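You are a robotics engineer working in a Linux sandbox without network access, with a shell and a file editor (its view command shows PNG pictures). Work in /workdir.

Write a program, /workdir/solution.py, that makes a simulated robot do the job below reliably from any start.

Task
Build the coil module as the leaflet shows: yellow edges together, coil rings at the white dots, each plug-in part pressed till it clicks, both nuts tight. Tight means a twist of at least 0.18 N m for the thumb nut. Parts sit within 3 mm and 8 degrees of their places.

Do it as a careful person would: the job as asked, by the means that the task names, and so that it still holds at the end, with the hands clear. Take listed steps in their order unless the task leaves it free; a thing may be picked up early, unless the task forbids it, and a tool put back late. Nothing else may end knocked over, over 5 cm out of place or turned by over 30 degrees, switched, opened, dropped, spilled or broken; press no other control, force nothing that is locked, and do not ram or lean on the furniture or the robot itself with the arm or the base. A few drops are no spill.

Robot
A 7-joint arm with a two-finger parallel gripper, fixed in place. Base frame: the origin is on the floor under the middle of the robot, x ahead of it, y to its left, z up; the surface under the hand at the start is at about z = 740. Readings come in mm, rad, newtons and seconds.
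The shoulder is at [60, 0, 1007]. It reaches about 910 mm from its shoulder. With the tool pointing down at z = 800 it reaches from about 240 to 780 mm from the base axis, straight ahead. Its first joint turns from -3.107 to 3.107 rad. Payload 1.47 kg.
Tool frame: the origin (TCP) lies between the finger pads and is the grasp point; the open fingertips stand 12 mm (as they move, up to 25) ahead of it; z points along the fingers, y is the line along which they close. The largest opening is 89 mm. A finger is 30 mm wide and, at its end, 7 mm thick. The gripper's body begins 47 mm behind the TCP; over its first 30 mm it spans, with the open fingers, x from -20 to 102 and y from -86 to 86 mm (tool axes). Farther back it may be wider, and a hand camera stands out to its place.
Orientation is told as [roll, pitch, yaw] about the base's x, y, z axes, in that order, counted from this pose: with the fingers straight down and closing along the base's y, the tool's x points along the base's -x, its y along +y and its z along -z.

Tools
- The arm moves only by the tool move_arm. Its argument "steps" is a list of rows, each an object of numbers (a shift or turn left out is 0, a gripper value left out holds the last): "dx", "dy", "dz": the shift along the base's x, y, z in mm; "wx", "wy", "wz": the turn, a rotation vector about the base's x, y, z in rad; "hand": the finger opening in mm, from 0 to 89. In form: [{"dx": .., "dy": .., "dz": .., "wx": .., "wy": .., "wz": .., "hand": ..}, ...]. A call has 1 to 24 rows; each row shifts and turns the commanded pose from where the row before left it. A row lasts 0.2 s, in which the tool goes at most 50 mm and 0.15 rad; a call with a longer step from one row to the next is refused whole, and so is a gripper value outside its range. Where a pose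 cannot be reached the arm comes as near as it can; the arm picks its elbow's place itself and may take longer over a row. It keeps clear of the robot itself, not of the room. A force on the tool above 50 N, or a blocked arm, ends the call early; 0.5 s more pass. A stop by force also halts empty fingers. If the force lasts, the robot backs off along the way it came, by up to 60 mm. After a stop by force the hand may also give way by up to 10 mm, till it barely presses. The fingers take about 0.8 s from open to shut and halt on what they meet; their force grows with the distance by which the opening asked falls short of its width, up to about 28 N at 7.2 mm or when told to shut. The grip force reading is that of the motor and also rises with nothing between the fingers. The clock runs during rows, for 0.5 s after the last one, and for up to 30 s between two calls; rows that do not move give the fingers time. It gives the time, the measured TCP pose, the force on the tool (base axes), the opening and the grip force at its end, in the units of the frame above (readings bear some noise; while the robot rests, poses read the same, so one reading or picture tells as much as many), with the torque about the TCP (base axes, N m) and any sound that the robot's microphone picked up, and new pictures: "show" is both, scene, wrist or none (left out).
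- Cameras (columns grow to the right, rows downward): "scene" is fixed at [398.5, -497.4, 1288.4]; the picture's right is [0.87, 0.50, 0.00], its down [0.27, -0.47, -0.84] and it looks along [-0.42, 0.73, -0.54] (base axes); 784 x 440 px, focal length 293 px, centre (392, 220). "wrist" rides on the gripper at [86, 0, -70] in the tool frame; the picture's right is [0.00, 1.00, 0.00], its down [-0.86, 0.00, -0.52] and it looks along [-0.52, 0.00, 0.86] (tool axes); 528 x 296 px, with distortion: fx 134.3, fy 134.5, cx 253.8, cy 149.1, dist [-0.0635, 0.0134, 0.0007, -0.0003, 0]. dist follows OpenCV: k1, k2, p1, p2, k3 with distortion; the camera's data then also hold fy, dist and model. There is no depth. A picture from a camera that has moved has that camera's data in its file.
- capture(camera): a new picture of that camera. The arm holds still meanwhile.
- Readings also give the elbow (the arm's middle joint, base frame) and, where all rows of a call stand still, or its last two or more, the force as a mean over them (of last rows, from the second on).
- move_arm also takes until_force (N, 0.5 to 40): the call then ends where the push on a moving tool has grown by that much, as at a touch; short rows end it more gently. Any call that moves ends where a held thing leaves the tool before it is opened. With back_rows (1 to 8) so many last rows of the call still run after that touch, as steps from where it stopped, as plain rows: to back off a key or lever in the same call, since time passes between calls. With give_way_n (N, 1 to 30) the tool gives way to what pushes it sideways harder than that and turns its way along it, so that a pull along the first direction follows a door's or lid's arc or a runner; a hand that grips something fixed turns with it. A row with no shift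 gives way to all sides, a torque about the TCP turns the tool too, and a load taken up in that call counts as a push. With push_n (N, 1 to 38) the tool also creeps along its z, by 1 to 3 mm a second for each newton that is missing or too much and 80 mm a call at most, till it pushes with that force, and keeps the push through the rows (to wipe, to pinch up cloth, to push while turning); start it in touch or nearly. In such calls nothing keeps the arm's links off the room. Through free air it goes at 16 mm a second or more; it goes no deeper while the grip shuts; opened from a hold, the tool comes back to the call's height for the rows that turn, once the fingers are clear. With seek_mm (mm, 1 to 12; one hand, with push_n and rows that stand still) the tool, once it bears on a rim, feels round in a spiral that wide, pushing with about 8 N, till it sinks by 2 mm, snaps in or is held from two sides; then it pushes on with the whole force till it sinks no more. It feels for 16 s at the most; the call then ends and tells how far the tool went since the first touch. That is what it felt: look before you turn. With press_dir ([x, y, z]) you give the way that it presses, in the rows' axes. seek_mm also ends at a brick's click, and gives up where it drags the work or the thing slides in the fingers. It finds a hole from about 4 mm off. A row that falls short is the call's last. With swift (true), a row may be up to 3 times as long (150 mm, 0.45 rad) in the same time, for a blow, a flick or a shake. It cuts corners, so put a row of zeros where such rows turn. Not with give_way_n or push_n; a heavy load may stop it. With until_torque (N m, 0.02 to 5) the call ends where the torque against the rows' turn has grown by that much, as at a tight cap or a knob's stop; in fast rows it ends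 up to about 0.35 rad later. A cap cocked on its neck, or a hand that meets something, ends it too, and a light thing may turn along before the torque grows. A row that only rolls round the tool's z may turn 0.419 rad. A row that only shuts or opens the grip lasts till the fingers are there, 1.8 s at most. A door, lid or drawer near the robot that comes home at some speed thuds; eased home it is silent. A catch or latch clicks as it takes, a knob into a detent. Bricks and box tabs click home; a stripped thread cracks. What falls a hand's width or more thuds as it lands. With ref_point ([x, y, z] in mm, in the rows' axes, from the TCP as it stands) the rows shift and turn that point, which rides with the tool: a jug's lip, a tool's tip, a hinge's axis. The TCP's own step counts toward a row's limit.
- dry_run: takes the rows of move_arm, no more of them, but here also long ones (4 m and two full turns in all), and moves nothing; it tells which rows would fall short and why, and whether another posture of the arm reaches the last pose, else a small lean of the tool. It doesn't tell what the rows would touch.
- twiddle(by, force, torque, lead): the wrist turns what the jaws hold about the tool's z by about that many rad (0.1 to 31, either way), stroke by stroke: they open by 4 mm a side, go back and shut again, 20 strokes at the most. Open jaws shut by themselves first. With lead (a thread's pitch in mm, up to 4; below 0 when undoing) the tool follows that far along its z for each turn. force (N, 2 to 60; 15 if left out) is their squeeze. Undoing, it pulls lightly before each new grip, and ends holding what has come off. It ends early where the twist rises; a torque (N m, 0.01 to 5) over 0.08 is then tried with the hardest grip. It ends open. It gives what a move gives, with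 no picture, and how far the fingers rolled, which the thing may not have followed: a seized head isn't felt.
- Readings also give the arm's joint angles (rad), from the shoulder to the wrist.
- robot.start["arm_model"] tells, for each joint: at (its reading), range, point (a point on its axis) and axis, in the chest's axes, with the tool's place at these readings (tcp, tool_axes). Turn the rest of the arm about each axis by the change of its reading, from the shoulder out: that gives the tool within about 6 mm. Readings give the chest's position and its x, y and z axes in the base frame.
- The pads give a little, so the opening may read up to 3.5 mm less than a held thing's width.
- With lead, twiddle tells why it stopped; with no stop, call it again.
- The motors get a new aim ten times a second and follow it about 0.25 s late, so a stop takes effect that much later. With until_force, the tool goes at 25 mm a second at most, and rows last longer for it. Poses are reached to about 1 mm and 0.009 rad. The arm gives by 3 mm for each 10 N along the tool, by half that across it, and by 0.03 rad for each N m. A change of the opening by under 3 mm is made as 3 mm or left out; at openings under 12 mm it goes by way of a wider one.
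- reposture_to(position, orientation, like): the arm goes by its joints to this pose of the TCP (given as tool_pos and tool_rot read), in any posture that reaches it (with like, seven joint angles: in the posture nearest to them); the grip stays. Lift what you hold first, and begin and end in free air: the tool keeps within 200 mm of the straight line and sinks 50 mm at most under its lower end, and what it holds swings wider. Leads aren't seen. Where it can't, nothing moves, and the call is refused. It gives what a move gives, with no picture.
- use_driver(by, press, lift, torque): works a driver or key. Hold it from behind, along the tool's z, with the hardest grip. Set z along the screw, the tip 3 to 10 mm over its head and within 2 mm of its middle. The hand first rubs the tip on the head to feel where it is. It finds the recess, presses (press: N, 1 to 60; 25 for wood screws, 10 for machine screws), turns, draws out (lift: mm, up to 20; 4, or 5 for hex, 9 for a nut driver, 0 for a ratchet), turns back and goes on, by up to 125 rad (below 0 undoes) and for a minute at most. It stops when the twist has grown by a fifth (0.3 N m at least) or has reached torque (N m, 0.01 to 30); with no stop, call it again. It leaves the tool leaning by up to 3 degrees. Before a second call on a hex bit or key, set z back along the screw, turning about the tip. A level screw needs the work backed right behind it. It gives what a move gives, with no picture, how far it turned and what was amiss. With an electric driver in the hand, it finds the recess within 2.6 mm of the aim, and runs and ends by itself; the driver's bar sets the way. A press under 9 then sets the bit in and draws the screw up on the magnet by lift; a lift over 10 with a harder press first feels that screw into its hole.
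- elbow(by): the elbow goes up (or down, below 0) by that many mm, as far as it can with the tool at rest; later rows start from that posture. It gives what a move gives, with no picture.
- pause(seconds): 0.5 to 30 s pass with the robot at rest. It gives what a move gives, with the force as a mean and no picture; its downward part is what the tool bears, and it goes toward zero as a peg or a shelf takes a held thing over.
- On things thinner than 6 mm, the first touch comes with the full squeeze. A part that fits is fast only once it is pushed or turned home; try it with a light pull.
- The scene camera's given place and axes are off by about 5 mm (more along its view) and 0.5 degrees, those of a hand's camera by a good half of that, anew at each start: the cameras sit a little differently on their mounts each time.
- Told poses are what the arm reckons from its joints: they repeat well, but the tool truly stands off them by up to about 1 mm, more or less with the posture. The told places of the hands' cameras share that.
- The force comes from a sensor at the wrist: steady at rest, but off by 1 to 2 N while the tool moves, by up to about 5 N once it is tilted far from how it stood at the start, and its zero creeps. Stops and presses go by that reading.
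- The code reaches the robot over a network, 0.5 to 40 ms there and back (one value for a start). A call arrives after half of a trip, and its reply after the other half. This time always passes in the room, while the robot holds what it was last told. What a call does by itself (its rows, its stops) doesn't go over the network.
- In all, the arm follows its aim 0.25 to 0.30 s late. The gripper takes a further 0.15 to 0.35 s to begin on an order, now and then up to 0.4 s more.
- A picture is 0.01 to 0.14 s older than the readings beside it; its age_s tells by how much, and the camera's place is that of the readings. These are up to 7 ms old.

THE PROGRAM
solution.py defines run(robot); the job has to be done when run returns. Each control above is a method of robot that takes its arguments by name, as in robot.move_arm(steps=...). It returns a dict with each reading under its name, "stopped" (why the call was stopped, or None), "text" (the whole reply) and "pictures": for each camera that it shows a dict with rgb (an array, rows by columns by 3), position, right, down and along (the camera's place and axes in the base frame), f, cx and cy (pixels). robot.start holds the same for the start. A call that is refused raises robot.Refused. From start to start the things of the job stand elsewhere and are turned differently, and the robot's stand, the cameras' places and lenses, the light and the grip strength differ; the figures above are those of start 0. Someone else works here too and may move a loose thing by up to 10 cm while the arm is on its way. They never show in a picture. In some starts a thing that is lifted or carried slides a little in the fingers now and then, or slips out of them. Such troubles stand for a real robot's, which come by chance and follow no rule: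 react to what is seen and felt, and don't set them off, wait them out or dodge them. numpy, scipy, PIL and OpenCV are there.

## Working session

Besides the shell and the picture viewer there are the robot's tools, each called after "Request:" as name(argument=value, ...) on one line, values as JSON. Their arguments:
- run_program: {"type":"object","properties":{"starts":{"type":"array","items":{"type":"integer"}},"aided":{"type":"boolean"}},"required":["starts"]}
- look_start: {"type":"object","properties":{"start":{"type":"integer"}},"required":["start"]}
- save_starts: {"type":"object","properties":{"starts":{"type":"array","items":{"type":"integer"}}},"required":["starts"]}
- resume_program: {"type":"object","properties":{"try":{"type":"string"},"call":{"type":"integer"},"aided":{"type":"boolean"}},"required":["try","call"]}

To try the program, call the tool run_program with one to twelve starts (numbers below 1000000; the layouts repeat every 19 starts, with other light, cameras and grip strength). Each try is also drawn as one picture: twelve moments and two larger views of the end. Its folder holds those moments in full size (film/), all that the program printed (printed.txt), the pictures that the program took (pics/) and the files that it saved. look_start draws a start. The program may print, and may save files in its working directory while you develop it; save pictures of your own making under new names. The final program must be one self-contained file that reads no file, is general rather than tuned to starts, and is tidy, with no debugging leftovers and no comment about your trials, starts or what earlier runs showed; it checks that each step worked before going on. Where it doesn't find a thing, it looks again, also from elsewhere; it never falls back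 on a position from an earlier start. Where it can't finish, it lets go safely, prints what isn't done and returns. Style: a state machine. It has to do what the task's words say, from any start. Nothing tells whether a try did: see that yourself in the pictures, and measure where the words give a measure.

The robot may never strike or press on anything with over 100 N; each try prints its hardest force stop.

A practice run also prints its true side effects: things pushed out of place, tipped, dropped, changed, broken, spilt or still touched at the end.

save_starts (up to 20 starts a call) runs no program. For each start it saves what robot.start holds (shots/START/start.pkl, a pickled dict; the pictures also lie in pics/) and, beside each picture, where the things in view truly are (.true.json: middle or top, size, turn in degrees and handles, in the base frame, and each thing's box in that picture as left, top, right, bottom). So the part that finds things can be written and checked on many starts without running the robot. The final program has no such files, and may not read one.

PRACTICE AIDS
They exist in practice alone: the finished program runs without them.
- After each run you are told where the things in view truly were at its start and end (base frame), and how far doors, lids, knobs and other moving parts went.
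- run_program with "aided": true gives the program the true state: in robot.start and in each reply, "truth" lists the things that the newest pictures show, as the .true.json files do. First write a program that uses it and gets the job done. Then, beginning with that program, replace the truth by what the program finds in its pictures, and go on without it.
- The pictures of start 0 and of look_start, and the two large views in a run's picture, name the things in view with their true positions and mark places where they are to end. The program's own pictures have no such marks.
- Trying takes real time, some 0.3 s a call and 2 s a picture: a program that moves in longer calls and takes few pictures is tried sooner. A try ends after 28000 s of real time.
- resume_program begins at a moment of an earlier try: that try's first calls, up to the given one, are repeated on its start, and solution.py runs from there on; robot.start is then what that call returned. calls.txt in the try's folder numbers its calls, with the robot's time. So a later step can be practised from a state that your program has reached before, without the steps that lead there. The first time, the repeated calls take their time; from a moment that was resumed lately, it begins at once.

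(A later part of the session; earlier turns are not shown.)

```bash
cd /workdir && ls && wc -l src/* && cat src/k_world.py
```

```text
dev
mont.py
old
pics
runs
shots
solution.py
src
start0
v
   115 src/a_geometry.py
    86 src/b_kinematics.py
   127 src/c_shapes.py
   165 src/d_view.py
    48 src/e_hand.py
   122 src/f_models.py
   223 src/g_search.py
    57 src/h_relief.py
   174 src/i_arm.py
   185 src/j_grasps.py
   312 src/k_world.py
   433 src/l_job.py
  2047 total
# ---------------------------------------------------------------- what is where

COUNTS = {"sleeve": 2, "capacitor": 2, "relay": 2, "terminal": 1, "fuse": 1, "nut": 2, "coil": 8}
# scores from which a find is believed
LEAST_SCORE = {"coil": 0.28, "sleeve": 0.33, "capacitor": 0.35, "relay": 0.35, "terminal": 0.38, "fuse": 0.38, "nut": 0.38,
               "chassis": 0.4, "board": 0.42, "cover": 0.3, "rack": 0.33, "tray": 0.38, "holder": 0.38,
               "board rest": 0.4, "cover rest": 0.3, "leaflet foot": 0.2}
HEADINGS = {"board": np.arange(0, 360, 6), "cover": np.arange(0, 180, 5), "leaflet foot": np.arange(-30, 31, 3)}
SURE_MARGIN = 0.13               # from this much over the least score, it is not looked for anew
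MODULE_SCORE = 0.2
CLUTTER_HEIGHT = 28.0
UPRIGHT_REACH = 685.0            # from the shoulder, of the hand over a stud


def mark_of(thing):
    return apply(thing.frame, MARKS[thing.kind][1])


def is_double(thing, other, views):
    """Whether the thing is only another reading of the other's paint, or could not be where it is for the other."""
    mark = mark_of(thing)
    if thing.kind != other.kind:
        return thing.clashes(other) or other.kind != "holder" and other.distance(mark[None]) < 1
    eyes = itertools.compress((view.eye for view in views), nearness(views, mark[None])[:, 0])
    return thing.clashes(other) or np.median([np.linalg.norm(np.cross(mark_of(other) - mark, unit(eye - mark))) for eye in eyes]) < 9


def freedom_of(kind):
    return FREE if kind in PINCHES and kind != "chassis" else FLAT


class World:
    """All that is known about the bench."""

    def __init__(self, shoulder, views):
        self.shoulder = shoulder
        self.bench, self.half_width = find_bench(views)
        self.big, self.loose = {"leaflet": Thing("back row", self.bench @ pose((0, 365, 0)))}, []
        self.fitted = []                # kinds with their frames on the chassis
        size = np.array(Relief.SIZE) // 4
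        self.cells = (lattice(*map(np.arange, size), [0]) * 4 * Relief.CELL + Relief.CORNER).reshape(*size, 3)
        self.bare = np.zeros(size, bool)
        self.explained = np.zeros(size, bool)
        self.snags = []                 # places where taking a thing did not work, each with the tool's pose or None

    @property
    def chassis(self):
        return self.big["chassis"]

    def module(self):
        return [Thing(kind, self.chassis.frame @ frame) for kind, frame in self.fitted]

    def things(self, *without):
        return [thing for thing in [*self.big.values(), *self.loose] if thing not in without] + self.module()

    def needed(self, kind):
        return COUNTS.get(kind, 1) - sum(fitted == kind for fitted, _ in self.fitted)

    def snags_at(self, thing):
        return [tool for place, tool in self.snags if np.linalg.norm(place - thing.centre) < 12]

    def candidates(self, kind):
        """The things of a kind that are yet to be fitted: the sure, standing and topmost ones first."""
        things = sorted((thing for thing in [*self.big.values(), *self.loose] if thing.kind == kind), key=lambda thing: -thing.score)
        spare = things[self.needed(kind):]
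        return sorted(things, key=lambda thing: (len(self.snags_at(thing)) + 2 * (thing in spare),
                                                 thing.score < LEAST_SCORE[kind] + SURE_MARGIN, -round(thing.centre[2] / 4)))

    def forget(self, thing):
        self.loose = [other for other in self.loose if other is not thing]
        if self.big.get(thing.kind) is thing:
            del self.big[thing.kind]
            self.explained &= self.covered([thing]) <= self.covered(self.things())

    def remember(self, thing):
        if thing.kind in COUNTS:
            self.loose.append(thing)
        else:
            self.big[thing.kind] = thing

    def on_bench(self, local, inset):
        return (np.abs(local[..., 0]) < self.half_width - inset) & (local[..., 1] > inset)

    def possible(self, points):
        """Which points a part might be at: within reach, and not in the air before the bench."""
        local = apply(inverse(self.bench), points)
        return (local[:, 1] > 1.3 * (local[:, 2] - 30)) & (np.linalg.norm((points - self.shoulder)[:, :2], axis=1) < 900)

    def relief(self, *without):
        """The heights of the known things, of what else covers the table, of the back wall and the robot."""
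        unknown = ndimage.binary_opening(self.on_bench(self.cells, 15) & ~self.bare & ~self.explained, np.ones((2, 2)))
        column = np.linalg.norm((apply(self.bench, self.cells) - self.shoulder)[..., :2], axis=2) < 90
        heights = np.max([unknown * CLUTTER_HEIGHT, column * 330, (self.cells[..., 1] > BENCH_DEPTH) * 900], 0)
        return Relief(self.bench, self.things(*without), np.kron(heights, np.ones((4, 4))).astype(np.float32))

    def note_bare_table(self, views):
        points = apply(self.bench, self.cells)
        for view in views:
            near = np.linalg.norm(points - view.eye, axis=2) < 480
            self.bare |= near & (sample(view.paints[0] * view.clear, view.project(points)) > 0.6)
        self.explained |= self.covered(self.things())

    def covered(self, things):
        """The cells of the table that lie under the things or right beside them."""
        return Relief(self.bench, things).heights(apply(self.bench, self.cells), 14) > 0

    def find_big(self, kind, views, around=None, reach=130):
        """Looks for a big thing, all over the bench or round a place; returns whether it was found."""
        if kind == "leaflet foot":
            region = self.bench @ pose((0, 450, 0)), 250, 110
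        elif around is None:
            region = self.bench @ pose((0, 300, 0)), self.half_width, 300
        else:
            region = pose((*around[:2], TABLE_Z), self.bench[:3, :3]), reach, reach
        known = [other for other in self.big.values() if other.kind in MARKS and other.kind != kind]
        thing = find_plate(kind, views, *region, HEADINGS.get(kind, np.arange(-54, 55, 6)), known * (around is None))
        if thing is None or thing.score < LEAST_SCORE[kind]:
            return False
        self.remember(Thing("leaflet", thing.frame, thing.score) if kind == "leaflet foot" else thing)
        return True

    def take_stock(self, views):
        """Finds everything anew in views of the whole bench; the first time also how the camera sits."""
        placed = [kind for kind, _ in self.fitted]
        for kinds in (("chassis", "board"), ("tray", "holder", "rack"), ("cover", "leaflet foot")):
            for kind in kinds:
                if kind not in placed and not self.confirm(self.big.get(kind), views):
                    self.find_big(kind, views)
            if "chassis" not in self.big:
                raise Trouble("the chassis is not to be seen")
            plates = list(filter(None, map(self.big.get, ("chassis", "board", "tray", "holder", "rack"))))
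            if not placed and "cover" not in kinds:
                fit(plates, views, [freedom_of(plate.kind) for plate in plates], plates,
                    (3, 2.5, 2, 1.5, 1.2, 1.2), calibrate=True)
        for kind in ("board", "cover"):
            if kind in self.big and kind + " rest" not in self.big:
                self.find_big(kind + " rest", views, self.big[kind].centre)
        self.find_loose(views, self.bench @ pose((0, 290, 0)), self.half_width, 330)

    def confirm(self, thing, views):
        """Refits a known big thing; returns whether it is still there."""
        if thing is None:
            return False
        found = improve(thing.kind, thing.frame, views, freedom_of(thing.kind), 3.0)
        if found.score < 0.8 * LEAST_SCORE[thing.kind]:
            return False
        fit([found], views, [freedom_of(thing.kind)], self.things(thing))
        thing.frame, thing.score = found.frame, found.score
        return True

    def locate_module(self, views, by, wide=False):
        """Sets the chassis by close views of itself or of its board; returns how well they bear that out."""
        place = dict(self.fitted).get(by, np.eye(4))
        found = Thing(by, self.chassis.frame @ place)
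        found.score = rate(found.shape, found.frame[None], views, 0.8)[0]
        rival = improve(by, found.frame, views, FLAT, 3.0, 30)
        if wide and rival.score < LEAST_SCORE[by]:
            rival = find_plate(by, views, self.chassis.frame, 130, 130, np.arange(-90, 91, 6), []) or rival
        if rival.score > found.score + 0.06:
            found = rival
        if found.score > MODULE_SCORE:
            fit([found], views, [FREE], [thing for thing in self.things() if thing.kind != by], (2, 1.5, 1.2, 1.2))
            frame = found.frame @ inverse(place)
            self.chassis.frame = flat_pose(*frame[:3, 3], heading(frame[:3, 0]))
        return found.score

    def find_loose(self, views, frame, half_width, half_depth, doubted=None):
        """Finds the small parts in a region anew."""
        def inside(thing):
            mark = mark_of(thing)
            return ((np.abs(apply(inverse(frame), mark)[:2]) < (half_width - 8, half_depth - 8)).all()
                    and np.count_nonzero(nearness(views, mark[None])) > 1)

        old = [thing for thing in self.loose if inside(thing)]
        self.loose = [thing for thing in self.loose if thing not in old]
        ground, known = self.relief(), self.things()
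        found = [improve(thing.kind, thing.frame, views, FREE, 2.5, self.highest(ground, thing.centre)) for thing in old]
        sure = [new for new, thing in zip(found, old) if new.score > LEAST_SCORE[new.kind] + SURE_MARGIN and thing is not doubted]
        for kind, (plate, homes) in HOMES.items():
            kept = [Thing(kind, self.big[plate].frame @ home) for home in homes if plate in self.big]
            kept = [improve(kind, thing.frame, views, FLAT, 1.0) for thing in filter(inside, kept)]
            kept = [Thing(kind, thing.frame, thing.score + 0.08) for thing in kept if thing.score > LEAST_SCORE[kind]]
            found += kept
            sure += [thing for thing in kept if not any(thing.clashes(other) for other in sure)]
        space = Space(views, frame, half_width, half_depth, self.possible)
        for kind in COUNTS:
            believed = sure + [thing for thing in self.loose if thing.score > LEAST_SCORE[thing.kind] + SURE_MARGIN]
            wanted = max(self.needed(kind) - sum(thing.kind == kind for thing in believed), getattr(doubted, "kind", None) == kind)
            for patch in space.patches(MARKS[kind][0], 2 * wanted + 4, known + sure) if wanted > 0 else ():
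                found += spot(kind, patch, views, self.highest(ground, patch))
        for thing in sorted(found, key=lambda thing: -thing.score):
            if thing.kind == "sleeve" and thing.frame[2, 2] < 0:
                thing.frame = thing.frame @ pose(76 * Z, turn(math.pi * X))
            better = sum(other.kind == thing.kind and other.score > thing.score for other in self.loose)
            if (thing.score > LEAST_SCORE[thing.kind] and better <= self.needed(thing.kind) and inside(thing)
                    and not any(is_double(thing, other, views) for other in self.things())):
                self.loose.append(thing)
        for thing in filter(found.__contains__, self.loose):
            fit([thing], views, [FREE], self.things(), (2, 1.5, 1.2, 1.2))
            lay_flat(thing, views, self.things(thing))
        self.note_bare_table(views)

    @staticmethod
    def highest(ground, point):
        """How high over the table a part's foot may be near that point."""
        return float(np.clip(ground.heights(point, 25), 12, 45)) + 2

    def free_spots(self, relief, room, near, count=14):
        """Well separated bare places within easy reach, each with a cost."""
        points = apply(self.bench, self.cells)
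        bare = ndimage.binary_erosion(self.bare, disc(room / 6 - 1)) & self.on_bench(self.cells, 55)
        points = points[bare & (relief.heights(points, room) == 0)]
        reach = np.linalg.norm((points - self.shoulder)[:, :2], axis=1)
        costs = (np.maximum(0, np.abs(reach - 510) - 90) / 80 + np.linalg.norm(points - near, axis=1) / 500
                 + 0.4 * (relief.heights(points, room + 20) > 0) + 0.5 * (np.linalg.norm(points - near, axis=1) < 30))
        spots = []
        while len(spots) < count and np.isfinite(costs).any():
            spots.append((points[costs.argmin()], costs.min()))
            costs[np.linalg.norm(points - spots[-1][0], axis=1) < 40] = np.inf
        return spots

    def table_places(self, thing, relief, attitude):
        """Frames, with costs, at which a small part rests on the table in that attitude."""
        low = (thing.shape.extremes @ attitude[2]).min()
        room = 14 + np.linalg.norm(((thing.shape.extremes - thing.shape.middle) @ attitude.T)[:, :2], axis=1).max()
        return [(pose(point - rotation @ thing.shape.middle * (1, 1, 0) - low * Z, rotation), cost)
                for point, cost in self.free_spots(relief, round(room), thing.centre)
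                for rotation in turns(np.outer(np.radians(np.arange(0, 360, 20)), Z)) @ attitude]

    def parking_places(self, thing, relief):
        """Frames, with costs, at which a plate lies level and within easy reach on the table or on other plates."""
        half = thing.shape.extremes.max(0)
        under = lattice(np.linspace(-half[0], half[0], 40), np.linspace(-half[1], half[1], 24), [0])
        quarters = [((under[:, :2] * signs) > 15).all(1) for signs in lattice((-1, 1), (-1, 1))]
        plates = Relief(self.bench, [other for other in self.big.values() if other.kind not in PINCHES or other is self.chassis])
        spots = apply(self.bench, lattice(np.arange(-500, 501, 20), np.arange(80, 400, 20), [0]))
        spots = spots[np.abs(np.linalg.norm((spots - self.shoulder)[:, :2], axis=1) - 520) < 150]
        places = []
        for rotation in turns(np.outer(np.radians(np.arange(0, 360, 15)), Z)):
            points = spots[:, None] + under @ rotation.T
            bearing = plates.heights(points, 3)
            level = bearing.max(1)
            steady = np.all([(bearing[:, quarter] > level[:, None] - 1.2).any(1) for quarter in quarters], 0)
            good = np.nonzero(steady & (level < 21) & (relief.heights(points, 9).max(1) < level + 1.5))[0]
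            costs = np.linalg.norm(spots[good] - self.chassis.centre, axis=1) / 300
            places += [(pose(spots[good[k]] + level[good[k]] * Z, rotation), costs[k]) for k in np.argsort(costs)[:8:2]]
        return places

    def upright_places(self, thing, relief):
        """Frames, with costs, at which a small part can stand: the fuse only in its slot on the tray."""
        if thing.kind != "fuse":
            return self.table_places(thing, relief, np.eye(3))
        slots = likenesses("fuse", self.big["tray"].frame @ pose(FUSE_SLOT)) if "tray" in self.big else []
        return [(slot, 0) for slot in slots if np.linalg.norm(slot[:3, 3] - thing.frame[:3, 3]) > 8]

    def planner(self, kinematics, thing, *ignored):
        failed = [tool for tool in self.snags_at(thing) if tool is not None]
        return Planner(kinematics, self.relief(thing, *ignored), thing, failed=failed)

    def plan(self, kinematics, thing, goals, *ignored):
        """The move that fits the thing, or else one that leaves it better placed for that; or None."""
        planner = self.planner(kinematics, thing, *ignored)
        goals = [(frame, 0) for goal in goals for frame in likenesses(thing.kind, goal)]
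        return planner.best_move(goals, *FITTING_LEAN.get(thing.kind, (0.3, 6)), final=True) or self.stopover(planner)

    def stopover(self, planner):
        return next(filter(None, (planner.best_move(places, 1.45, 0.6) for places in self.stopovers(planner))), None)

    def clearing(self, kinematics, thing, goals):
        """A part that is in the way of taking the thing, and a move that puts it aside; or None."""
        gaps = {other: other.distance(apply(thing.frame, thing.shape.corners)).min() for other in self.loose if other is not thing}
        near = sorted((other for other in gaps if gaps[other] < 45), key=gaps.get)
        if near and self.plan(kinematics, thing, goals, *near):
            for other in near:
                if move := self.stopover(self.planner(kinematics, other)):
                    return other, move
        return None

    def chassis_move(self, kinematics):
        """The least slide of the chassis after which the hand can stand upright over both studs; None if there is no need or way."""
        relief, chassis = self.relief(self.chassis), self.chassis
        foot = lattice(np.linspace(-145, 145, 40), np.linspace(-87, 87, 24), [0])
        slides = lattice(np.arange(-40, 41, 4), np.arange(-40, 41, 4), np.radians(np.arange(-12, 13, 2)))
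        slides = slides[np.hypot(*slides.T[:2]) < 43]
        frames = np.array([chassis.frame @ flat_pose(x, y, 0, yaw) for x, y, yaw in slides])
        studs = frames[:, :2] @ np.array([[-STUD_X, 0, 0, 1], [STUD_X, 0, 0, 1]]).T
        beyond = np.maximum(0, np.linalg.norm(studs - self.shoulder[:2, None], axis=1).max(1) - UPRIGHT_REACH)
        costs = 5 * beyond + np.linalg.norm(slides * (1, 1, 150), axis=1)
        for index in np.argsort(costs):
            if costs[index] > 5 * (beyond[np.abs(slides).sum(1).argmin()] - 6):
                return None
            if relief.heights(apply(frames[index], foot), 2).max() < 1:
                return Planner(kinematics, relief, chassis).best_move([(frames[index], 0)], 0.8, 1.0)

    def stopovers(self, planner):
        """Lists of places where a thing may be put down for a new grip, the most useful first."""
        thing, relief = planner.thing, planner.relief
        if thing.kind in ("board", "cover"):
            yield self.parking_places(thing, relief)
            return
        lying = self.table_places(thing, relief, turn(math.pi / 2 * X))
        upright = self.upright_places(thing, relief)
        yield upright
        for frame, _ in upright[::max(1, len(upright) // 5)]:
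            back = Planner(planner.kinematics, relief, Thing(thing.kind, frame), 0.93).best_move(lying, 0.93, 2)
            if back is not None:
                yield [(back.target @ flat_pose(0, 0, 0, spin), 0) for spin in (0, math.pi)]
        yield lying + self.table_places(thing, relief, turn(-math.pi / 2 * X))


# the most that the hand may lean while it fits a thing, and what each radian of that costs
FITTING_LEAN = {"board": (0.8, 2), "cover": (0.8, 2), "nut": (0.02, 50), "sleeve": (0.3, 8)}
```

```bash
cd /workdir && cat src/l_job.py
```

```text
# ---------------------------------------------------------------- the job, as a state machine

MOST_SETBACKS, MOST_TOURS, MOST_SNAGS = 40, 3, 4
THREAD_PITCH, NUT_TORQUE = 1.0, 0.27


def leaflet_steps():
    """The leaflet's steps in their order: a kind, and the frames on the chassis that its parts go to."""
    seat = BOARD_LEVEL + BOARD_THICKNESS
    steps = [("board", [pose(BOARD_LEVEL * Z)])]
    steps += [(kind, [pose((*at, seat)) for at in places]) for kind, places in SOCKETS.items()]
    steps += [("sleeve", [pose((x, 0, seat)) for x in (-STUD_X, STUD_X)]), ("cover", [pose((seat + 76) * Z)])]
    return steps + [("nut", [pose((x, 0, seat + 82)) for x in (-STUD_X, STUD_X)])]


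def in_hand(move, hold, tool, view, others):
    """How the hand truly holds the thing, from a picture: it may have slid or swung between the pads."""
    kind, shape = move.thing.kind, move.thing.shape
    pinched = tool @ pose(Z * (fingertip(move.pinch.width) - 10))
    relative = inverse(pinched) @ tool @ inverse(hold)
    down = -retreat(tool) @ tool[:3, :3]
    basis = np.array([[*down, 0, 0, 0], [*np.cross(Y, down), 0, 0, 0], [0, 0, 0, *Y]])
    spread = np.array([6.0, 0.8, 0.04])

    def frame_for(slip):
        return pinched @ nudged(np.eye(4), slip @ basis) @ relative

    slips = lattice(np.arange(-2, 16.0), [0], np.arange(-0.4, 0.41, 0.04) * min(1, 60 / shape.radius))
    scores = view.agreement(shape, np.array([frame_for(slip) for slip in slips]), 0.8)[0]
    slip = slips[np.argmax(scores - np.abs(slips) @ (0.006, 0, 0.3))]
    outer = (basis.reshape(-1, 3) @ tool[:3, :3].T).reshape(-1, 6)
    for reach in (2, 1.5, 1.2, 1.2):
        thing = Thing(kind, frame_for(slip))
        edges = Edges(thing, view, reach, in_the_way(thing, view, others))
        rows, prior = edges.rows(pinched[:3, 3]) @ outer.T, np.diag(1.5 / spread ** 2)
        slip = slip + np.linalg.solve(rows.T @ (rows * edges.weights[:, None]) + prior,
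                                      rows.T @ (edges.weights * edges.misses) - prior @ slip)
    return inverse(frame_for(slip)) @ tool


def seating(kind, frame, views):
    """How far above its seat a part is seen to stand, and how well it is seen there."""
    rises = np.arange(-3, 30, 0.5)
    scores = rate(SHAPES[kind], np.array([shifted(frame, Z * rise) for rise in rises]), views, 0.8)
    best = np.argmax(scores - 0.04 * (rises > 3))
    return rises[best], scores[best]


class Job:
    """Each state is a method that returns the next state."""

    def __init__(self, robot):
        self.arm = Arm(robot)
        views = [View(picture, Camera()) for picture in robot.start["pictures"].values()]
        self.world = World(self.arm.kinematics.shoulder, views)
        self.begin()

    def begin(self):
        self.steps = leaflet_steps()
        self.part = None                # the thing being worked on
        self.move = None                # what is planned for it
        self.hold = None                # the tool's pose in the thing's frame while it is held
        self.attempts = 0               # at fitting it with this hold
        self.module_doubted = self.chassis_slid = False
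        self.tours = 0                  # of the bench since the last part was fitted
        self.setbacks = 0

    def run(self, state):
        while state:
            try:
                state = state()
            except Trouble as trouble:
                print(f"{state.__name__}: {trouble}")
                self.setbacks += 1
                state = self.recover if self.setbacks < MOST_SETBACKS and state != self.give_up else self.give_up

    def due(self):
        """The kind whose turn it is, and its free places on the chassis."""
        for kind, places in self.steps:
            free = [place for place in places if not any(np.allclose(place, frame) for _, frame in self.world.fitted)]
            if free:
                return kind, free
        return None, []

    def look_at(self, point, sides, height, slant=0.25):
        """Pictures of a point from several sides."""
        relief, views = self.world.relief(), []
        for side in sides:
            tool = self.arm.viewpoint(point, side, height, slant, relief)
            if tool is not None:
                self.arm.travel(tool, relief, hand=WIDE_OPEN)
                views.append(self.arm.look())
        return views

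    def look_round(self, point, close=False):
        """Pictures of a point from all round, beginning on the side that the hand is nearest to."""
        way = np.sign(wrap(heading(self.arm.tool[:3, 0]) - heading(point - self.arm.kinematics.shoulder))) or 1
        if close:
            views = self.look_at(point, way * np.array((2.1, 0.7, -0.7, -2.1)), 150, 0.55)
        else:
            views = self.look_at(point, way * np.array((1.6, 0, -1.6)), 220)
        if len(views) < 2:
            raise Trouble("a place cannot be looked at")
        return views

    # ---- finding

    def survey(self):
        """Goes over the whole bench, each time by other stations."""
        if self.tours >= MOST_TOURS:
            return self.give_up
        bench, views, offset = self.world.bench, [], (0, 60, -50)[self.tours % 3]
        self.tours += 1
        for stations, depth, side in ((np.linspace(-480, 480, 7), 110, -1.3), (np.linspace(450, -450, 6), 330, 0.0),
                                      (np.linspace(-450, 450, 7), 70, 1.3)):
            for station in stations:
                views += self.look_at(apply(bench, (station + offset, depth + offset, 0)), [side], 215)
        self.world.take_stock(views)
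        self.world.snags.clear()
        return self.find_module

    def find_module(self):
        """Looks at the chassis from near, and follows it if it has been moved."""
        world = self.world
        views = self.look_round(world.chassis.frame[:3, 3])
        if world.locate_module(views, "board" if world.fitted else "chassis", wide=True) < MODULE_SCORE:
            return self.survey
        self.module_doubted = False
        if not world.fitted and not self.chassis_slid and (move := world.chassis_move(self.arm.kinematics)):
            self.part, self.move = world.chassis, move
            return self.slide_chassis
        return self.choose

    def slide_chassis(self):
        """Slides the chassis a little nearer, so that the hand can turn both nuts."""
        arm, move = self.arm, self.move
        self.chassis_slid = True
        self.close_on(move.thing)
        arm.follow([move.target @ self.hold], step=4.0)
        self.world.chassis.frame = self.let_go().frame
        return self.find_module

    def choose(self):
        """Picks the part that is to be fitted next."""
        kind, _ = self.due()
        if kind is None:
            return self.finish
        if self.module_doubted:
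            return self.find_module
        candidates = [thing for thing in self.world.candidates(kind) if len(self.world.snags_at(thing)) < MOST_SNAGS]
        if not candidates:
            return self.survey
        self.part = candidates[0]
        return self.inspect

    def inspect(self):
        """Looks at the part and its neighbours closely, and follows it if it has been moved."""
        world, old = self.world, self.part
        if old.kind in COUNTS:
            views = self.look_round(old.centre, close=True)
            world.find_loose(views, pose((*old.centre[:2], TABLE_Z), world.bench[:3, :3]), 135, 135, doubted=old)
        else:
            views = self.look_round(old.centre)
            if not world.confirm(old, views):
                world.forget(old)
                world.find_big(old.kind, views, old.centre)
        distances = {np.linalg.norm(thing.centre - old.centre): thing for thing in world.candidates(old.kind)}
        if min(distances, default=np.inf) > 30:
            print(f"the {old.kind} is not where it was")
            world.snags.append((old.centre, None))
            return self.choose
        self.part = distances[min(distances)]
        return self.plan

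    def plan(self):
        """Finds a way to fit the part or to place it better; failing that twice, to clear a neighbour away."""
        world, kinematics, part = self.world, self.arm.kinematics, self.part
        goals = [world.chassis.frame @ place for place in self.due()[1]]
        self.move = world.plan(kinematics, part, goals)
        if self.move is None:
            world.snags.append((part.centre, None))
            clearing = len(world.snags_at(part)) > 1 and world.clearing(kinematics, part, goals)
            if not clearing:
                print(f"there is no way to take the {part.kind} as it lies")
                return self.choose
            self.part, self.move = clearing
        return self.pick

    # ---- taking

    def pick(self):
        """Grips the part and lifts it."""
        thing = self.move.thing
        self.close_on(thing)
        self.world.forget(self.part)
        self.attempts = 0
        if not self.arm.shift(retreat(self.arm.tool) * 14, step=5.0):
            raise Trouble(f"the {thing.kind} did not come up")
        return self.carry

    def close_on(self, thing):
        """Hovers over the thing, checks that it is still there, and grips it."""
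        arm, world, move = self.arm, self.world, self.move
        grasp = thing.frame @ move.hold
        back = retreat(grasp) * self.clearance(thing, grasp, move.opening)
        arm.travel(shifted(grasp, back), world.relief(), hand=move.opening)
        view = arm.look()
        seen = improve(thing.kind, thing.frame, [view], FLAT, 1.0, 200)
        if seen.score < 0.6 * LEAST_SCORE[thing.kind] or np.linalg.norm(seen.centre - thing.centre) > 5:
            raise Trouble(f"the {thing.kind} is not as it was seen")
        fit([thing], [view], [FLAT], world.things(self.part), (2, 1.5, 1.2))
        grasp = thing.frame @ move.hold
        arm.settle(shifted(grasp, back * 0.8), 0.8)
        arm.touch(grasp, 6, 4.0)
        hold = move.hold @ pose(apply(inverse(grasp), arm.tool[:3, 3]) * (1, 0, 1))
        planned, reached = move.pinch.under_pads(np.array([move.hold[:3, 3], hold[:3, 3]]))[0]
        if reached < 0.55 * planned:
            raise Trouble(f"the fingers met something over the {thing.kind}")
        arm.grip(0)
        if not -3.5 < arm.gap - move.pinch.width < 2.0 or arm.gap < 0.5:
            raise Trouble(f"the {thing.kind} is not between the pads as it should be")
        self.take_hold(hold)

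    @staticmethod
    def clearance(thing, tool, opening):
        """How far the hand must rise for the fingertips to be well over the thing."""
        return apply(thing.frame, thing.shape.extremes)[:, 2].max() - apply(tool, Z * fingertip(opening))[2] + 19

    def take_hold(self, hold):
        shape = self.move.thing.shape
        self.hold = hold
        self.arm.load = apply(inverse(hold), np.r_[shape.extremes, shape.skin[0][::6]])

    def let_go(self):
        """Opens the fingers and draws them clear of the thing; returns where it is left."""
        arm, move = self.arm, self.move
        thing = Thing(move.thing.kind, arm.tool @ inverse(self.hold), 1.0)
        arm.grip(move.release)
        self.hold, arm.load = None, arm.load[:0]
        arm.shift(retreat(arm.tool) * self.clearance(thing, arm.tool, move.release), step=12.0)
        return thing

    def carry(self):
        """Brings the thing over its target and lines it up by sight, first from high up, then from near."""
        arm, move, kind = self.arm, self.move, self.move.thing.kind
        relief, entry = self.world.relief(), Z * (self.entry_height() + 6)
        arm.travel(arm.over(shifted(move.target @ self.hold, entry + 15 * Z), relief, 15), relief)
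        view = arm.look()
        self.take_hold(in_hand(move, self.hold, arm.tool, view, self.world.things()))
        aimed = move.slotted or move.final and kind != "board"
        if aimed:
            self.aim(view)
        goal = shifted(move.target @ self.hold, entry)
        if not arm.follow([shifted(goal, Z * max(0, arm.tool[2, 3] - goal[2, 3] - 10)), shifted(goal, 12 * Z), goal], step=25.0):
            raise Trouble(f"the {kind} met something on its way down")
        if aimed:
            self.aim(arm.look())
        arm.settle(shifted(move.target @ self.hold, entry), 0.4 if move.final or move.slotted else 1.0)
        if not move.final:
            return self.set_down
        return self.plug if kind in SOCKETS else self.screw if kind == "nut" else self.thread

    def aim(self, view):
        """Corrects the target by where the picture shows the module, or the tray."""
        world, move, kind = self.world, self.move, self.move.thing.kind
        held = self.arm.tool @ inverse(self.hold)
        view.cover([apply(held, piece) for piece in move.thing.shape.pieces[kind == "cover":]])
        base = world.big["tray"] if move.slotted else world.chassis
        place = inverse(base.frame) @ move.target
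        if move.slotted:
            fit([base], [view], [FLAT], world.things(base), (2, 1.5, 1.2))
        elif world.locate_module([view], "board" if kind in SOCKETS else "chassis") < MODULE_SCORE:
            self.module_doubted = True
            raise Trouble("the module is not where it was")
        move.target = base.frame @ place

    def entry_height(self):
        """How far over its target the thing first meets what takes it."""
        if not self.move.final or self.move.thing.kind in SOCKETS:
            return SOCKET_HEIGHT
        return self.world.chassis.frame[2, 3] + STUD_TOP - self.move.target[2, 3]

    def height_left(self):
        """How far the held thing is over its target."""
        return (self.arm.tool @ inverse(self.hold))[2, 3] - self.move.target[2, 3]

    # ---- putting

    def set_down(self):
        """Leaves the thing where it can be taken anew; feels for the fuse's slot."""
        arm, move = self.arm, self.move
        for aside in (0, 1.5, -1.5, 3, -3) if move.slotted else [0]:
            goal = move.target @ pose(aside * Y) @ self.hold
            if aside:
                arm.shift(3 * Z)
                arm.settle(shifted(goal, Z * self.height_left()))
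            arm.touch(shifted(goal, -10 * Z), 3)
            if self.height_left() < 4:
                break
        if move.slotted and self.height_left() > 4:
            arm.shift(15 * Z)
            raise Trouble("the fuse does not go into its slot on the tray")
        self.let_go()
        self.part = Thing(move.thing.kind, move.target, 1.0)
        self.world.remember(self.part)
        if self.module_doubted or self.part.kind != self.due()[0]:
            return self.choose
        return self.plan if move.thing.kind in SOCKETS and move.target[2, 2] > 0.999 else self.inspect

    def plug(self):
        """Feels the part into its socket and presses till it clicks."""
        arm = self.arm
        arm.heard = ""
        arm.touch(self.move.target @ self.hold, 3)
        presses = ((10, None), (20, None), (26, 3)) if self.move.thing.kind == "fuse" else ((24, 4), (32, None))
        for force, seek in presses:
            if "snap" not in arm.heard and (force < 30 or self.height_left() < SOCKET_HEIGHT - 2):
                arm.press(force, seek)
        if "snap" not in arm.heard:
            return self.try_again
        self.let_go()
        return self.count_in

    def thread(self):
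        """Lowers the board, a sleeve or the cover over the studs, feeling round wherever it catches."""
        arm, seeks = self.arm, 0
        for _ in range(8):
            before = self.height_left()
            arm.touch(shifted(self.move.target @ self.hold, -6 * Z), 5, 4.0)
            if self.height_left() < 4:
                if self.move.thing.kind == "cover" and self.height_left() > 1.5:
                    arm.press(8, seek=2)
                self.let_go()
                return self.verify
            if self.height_left() > before - 2:
                seeks += 1
                if seeks > 3:
                    break
                arm.press(8, seek=4 if self.height_left() > 8 else None)
        return self.try_again

    def screw(self):
        """Starts the nut on its stud and turns it till it is tight."""
        arm = self.arm
        arm.touch(self.move.target @ self.hold, 3)
        arm.press(6, seek=3 if self.height_left() > self.entry_height() - 2 else None)
        if self.height_left() > self.entry_height() - 1:
            return self.try_again
        tight = False
        for _ in range(6):
            if not tight and self.height_left() > -3:
                arm.call("twiddle", by=25, lead=THREAD_PITCH, torque=NUT_TORQUE)
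                tight = "torque asked" in (arm.reading["stopped"] or "")
        nut = self.let_go()
        if not tight:
            self.part = nut
            self.world.remember(nut)
            raise Trouble("the nut did not get tight")
        return self.verify

    def try_again(self):
        """Lifts the thing off and lines it up once more."""
        self.attempts += 1
        self.arm.shift(Z * (self.entry_height() + 10 - self.height_left()), step=8.0)
        if self.attempts >= (1 if self.move.thing.kind == "board" else 3):
            self.module_doubted = True
            raise Trouble(f"the {self.move.thing.kind} does not go in")
        return self.carry

    def verify(self):
        """Checks by sight that the part sits in its place."""
        kind, target = self.move.thing.kind, self.move.target
        rise, score = seating(kind, target, [self.arm.look()])
        if score < 0.8 * LEAST_SCORE[kind] or rise > 3:
            rise, score = seating(kind, target, self.look_round(apply(target, SHAPES[kind].middle)))
        if score < 0.6 * LEAST_SCORE[kind] or rise > 3:
            self.part = Thing(kind, shifted(target, Z * rise), 1.0)
            self.world.remember(self.part)
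            self.module_doubted = True
            raise Trouble(f"the {kind} is not seen in its place")
        return self.count_in

    def count_in(self):
        world = self.world
        place = min(self.due()[1], key=lambda place: gap_between(world.chassis.frame @ place, self.move.target)[0])
        world.fitted.append((self.move.thing.kind, place))
        self.tours = 0
        return self.look_under if self.move.thing.kind == "board" else self.choose

    def look_under(self):
        """Looks at what the board has hidden."""
        world, place = self.world, self.move.thing.centre
        views = self.look_round(place)
        world.find_big("board rest", views, place)
        world.find_loose(views, pose((*place[:2], TABLE_Z), world.bench[:3, :3]), 170, 170)
        return self.choose

    # ---- ending

    def recover(self):
        """Puts back what the hand holds, or gets the empty hand clear; then looks at the part again."""
        arm, move = self.arm, self.move
        if self.hold is not None and arm.gap > max(0.5, move.pinch.width - 4):
            self.world.snags.append((move.thing.centre, move.thing.frame @ move.hold))
            move.target, move.release, move.final, move.slotted = move.thing.frame, move.opening, False, False
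            return self.carry
        if self.hold is not None:
            self.part = Thing(move.thing.kind, arm.tool @ inverse(self.hold))
            self.part.frame = grounded(self.part.shape, self.part.frame[None], 10)[0]
            self.world.remember(self.part)
        self.hold, arm.load = None, arm.load[:0]
        if move is None:
            return self.survey
        self.world.snags.append((self.part.centre, move.thing.frame @ move.hold))
        arm.grip(max(arm.gap, move.opening))
        arm.shift(retreat(arm.tool) * 30, step=10.0)
        return self.inspect if self.part.kind == self.due()[0] else self.choose

    def give_up(self):
        kind, places = self.due()
        print(f"Not done: {len(places)} x {kind}, and the steps after it.")
        if self.hold is not None:
            self.arm.touch(shifted(self.arm.tool, Z * (TABLE_Z - self.arm.tool[2, 3])), 3)
            self.let_go()

    def finish(self):
        self.arm.shift(Z * 40)
        print("The coil module is built.")


def run(robot):
    job = Job(robot)
    job.run(job.survey)
```

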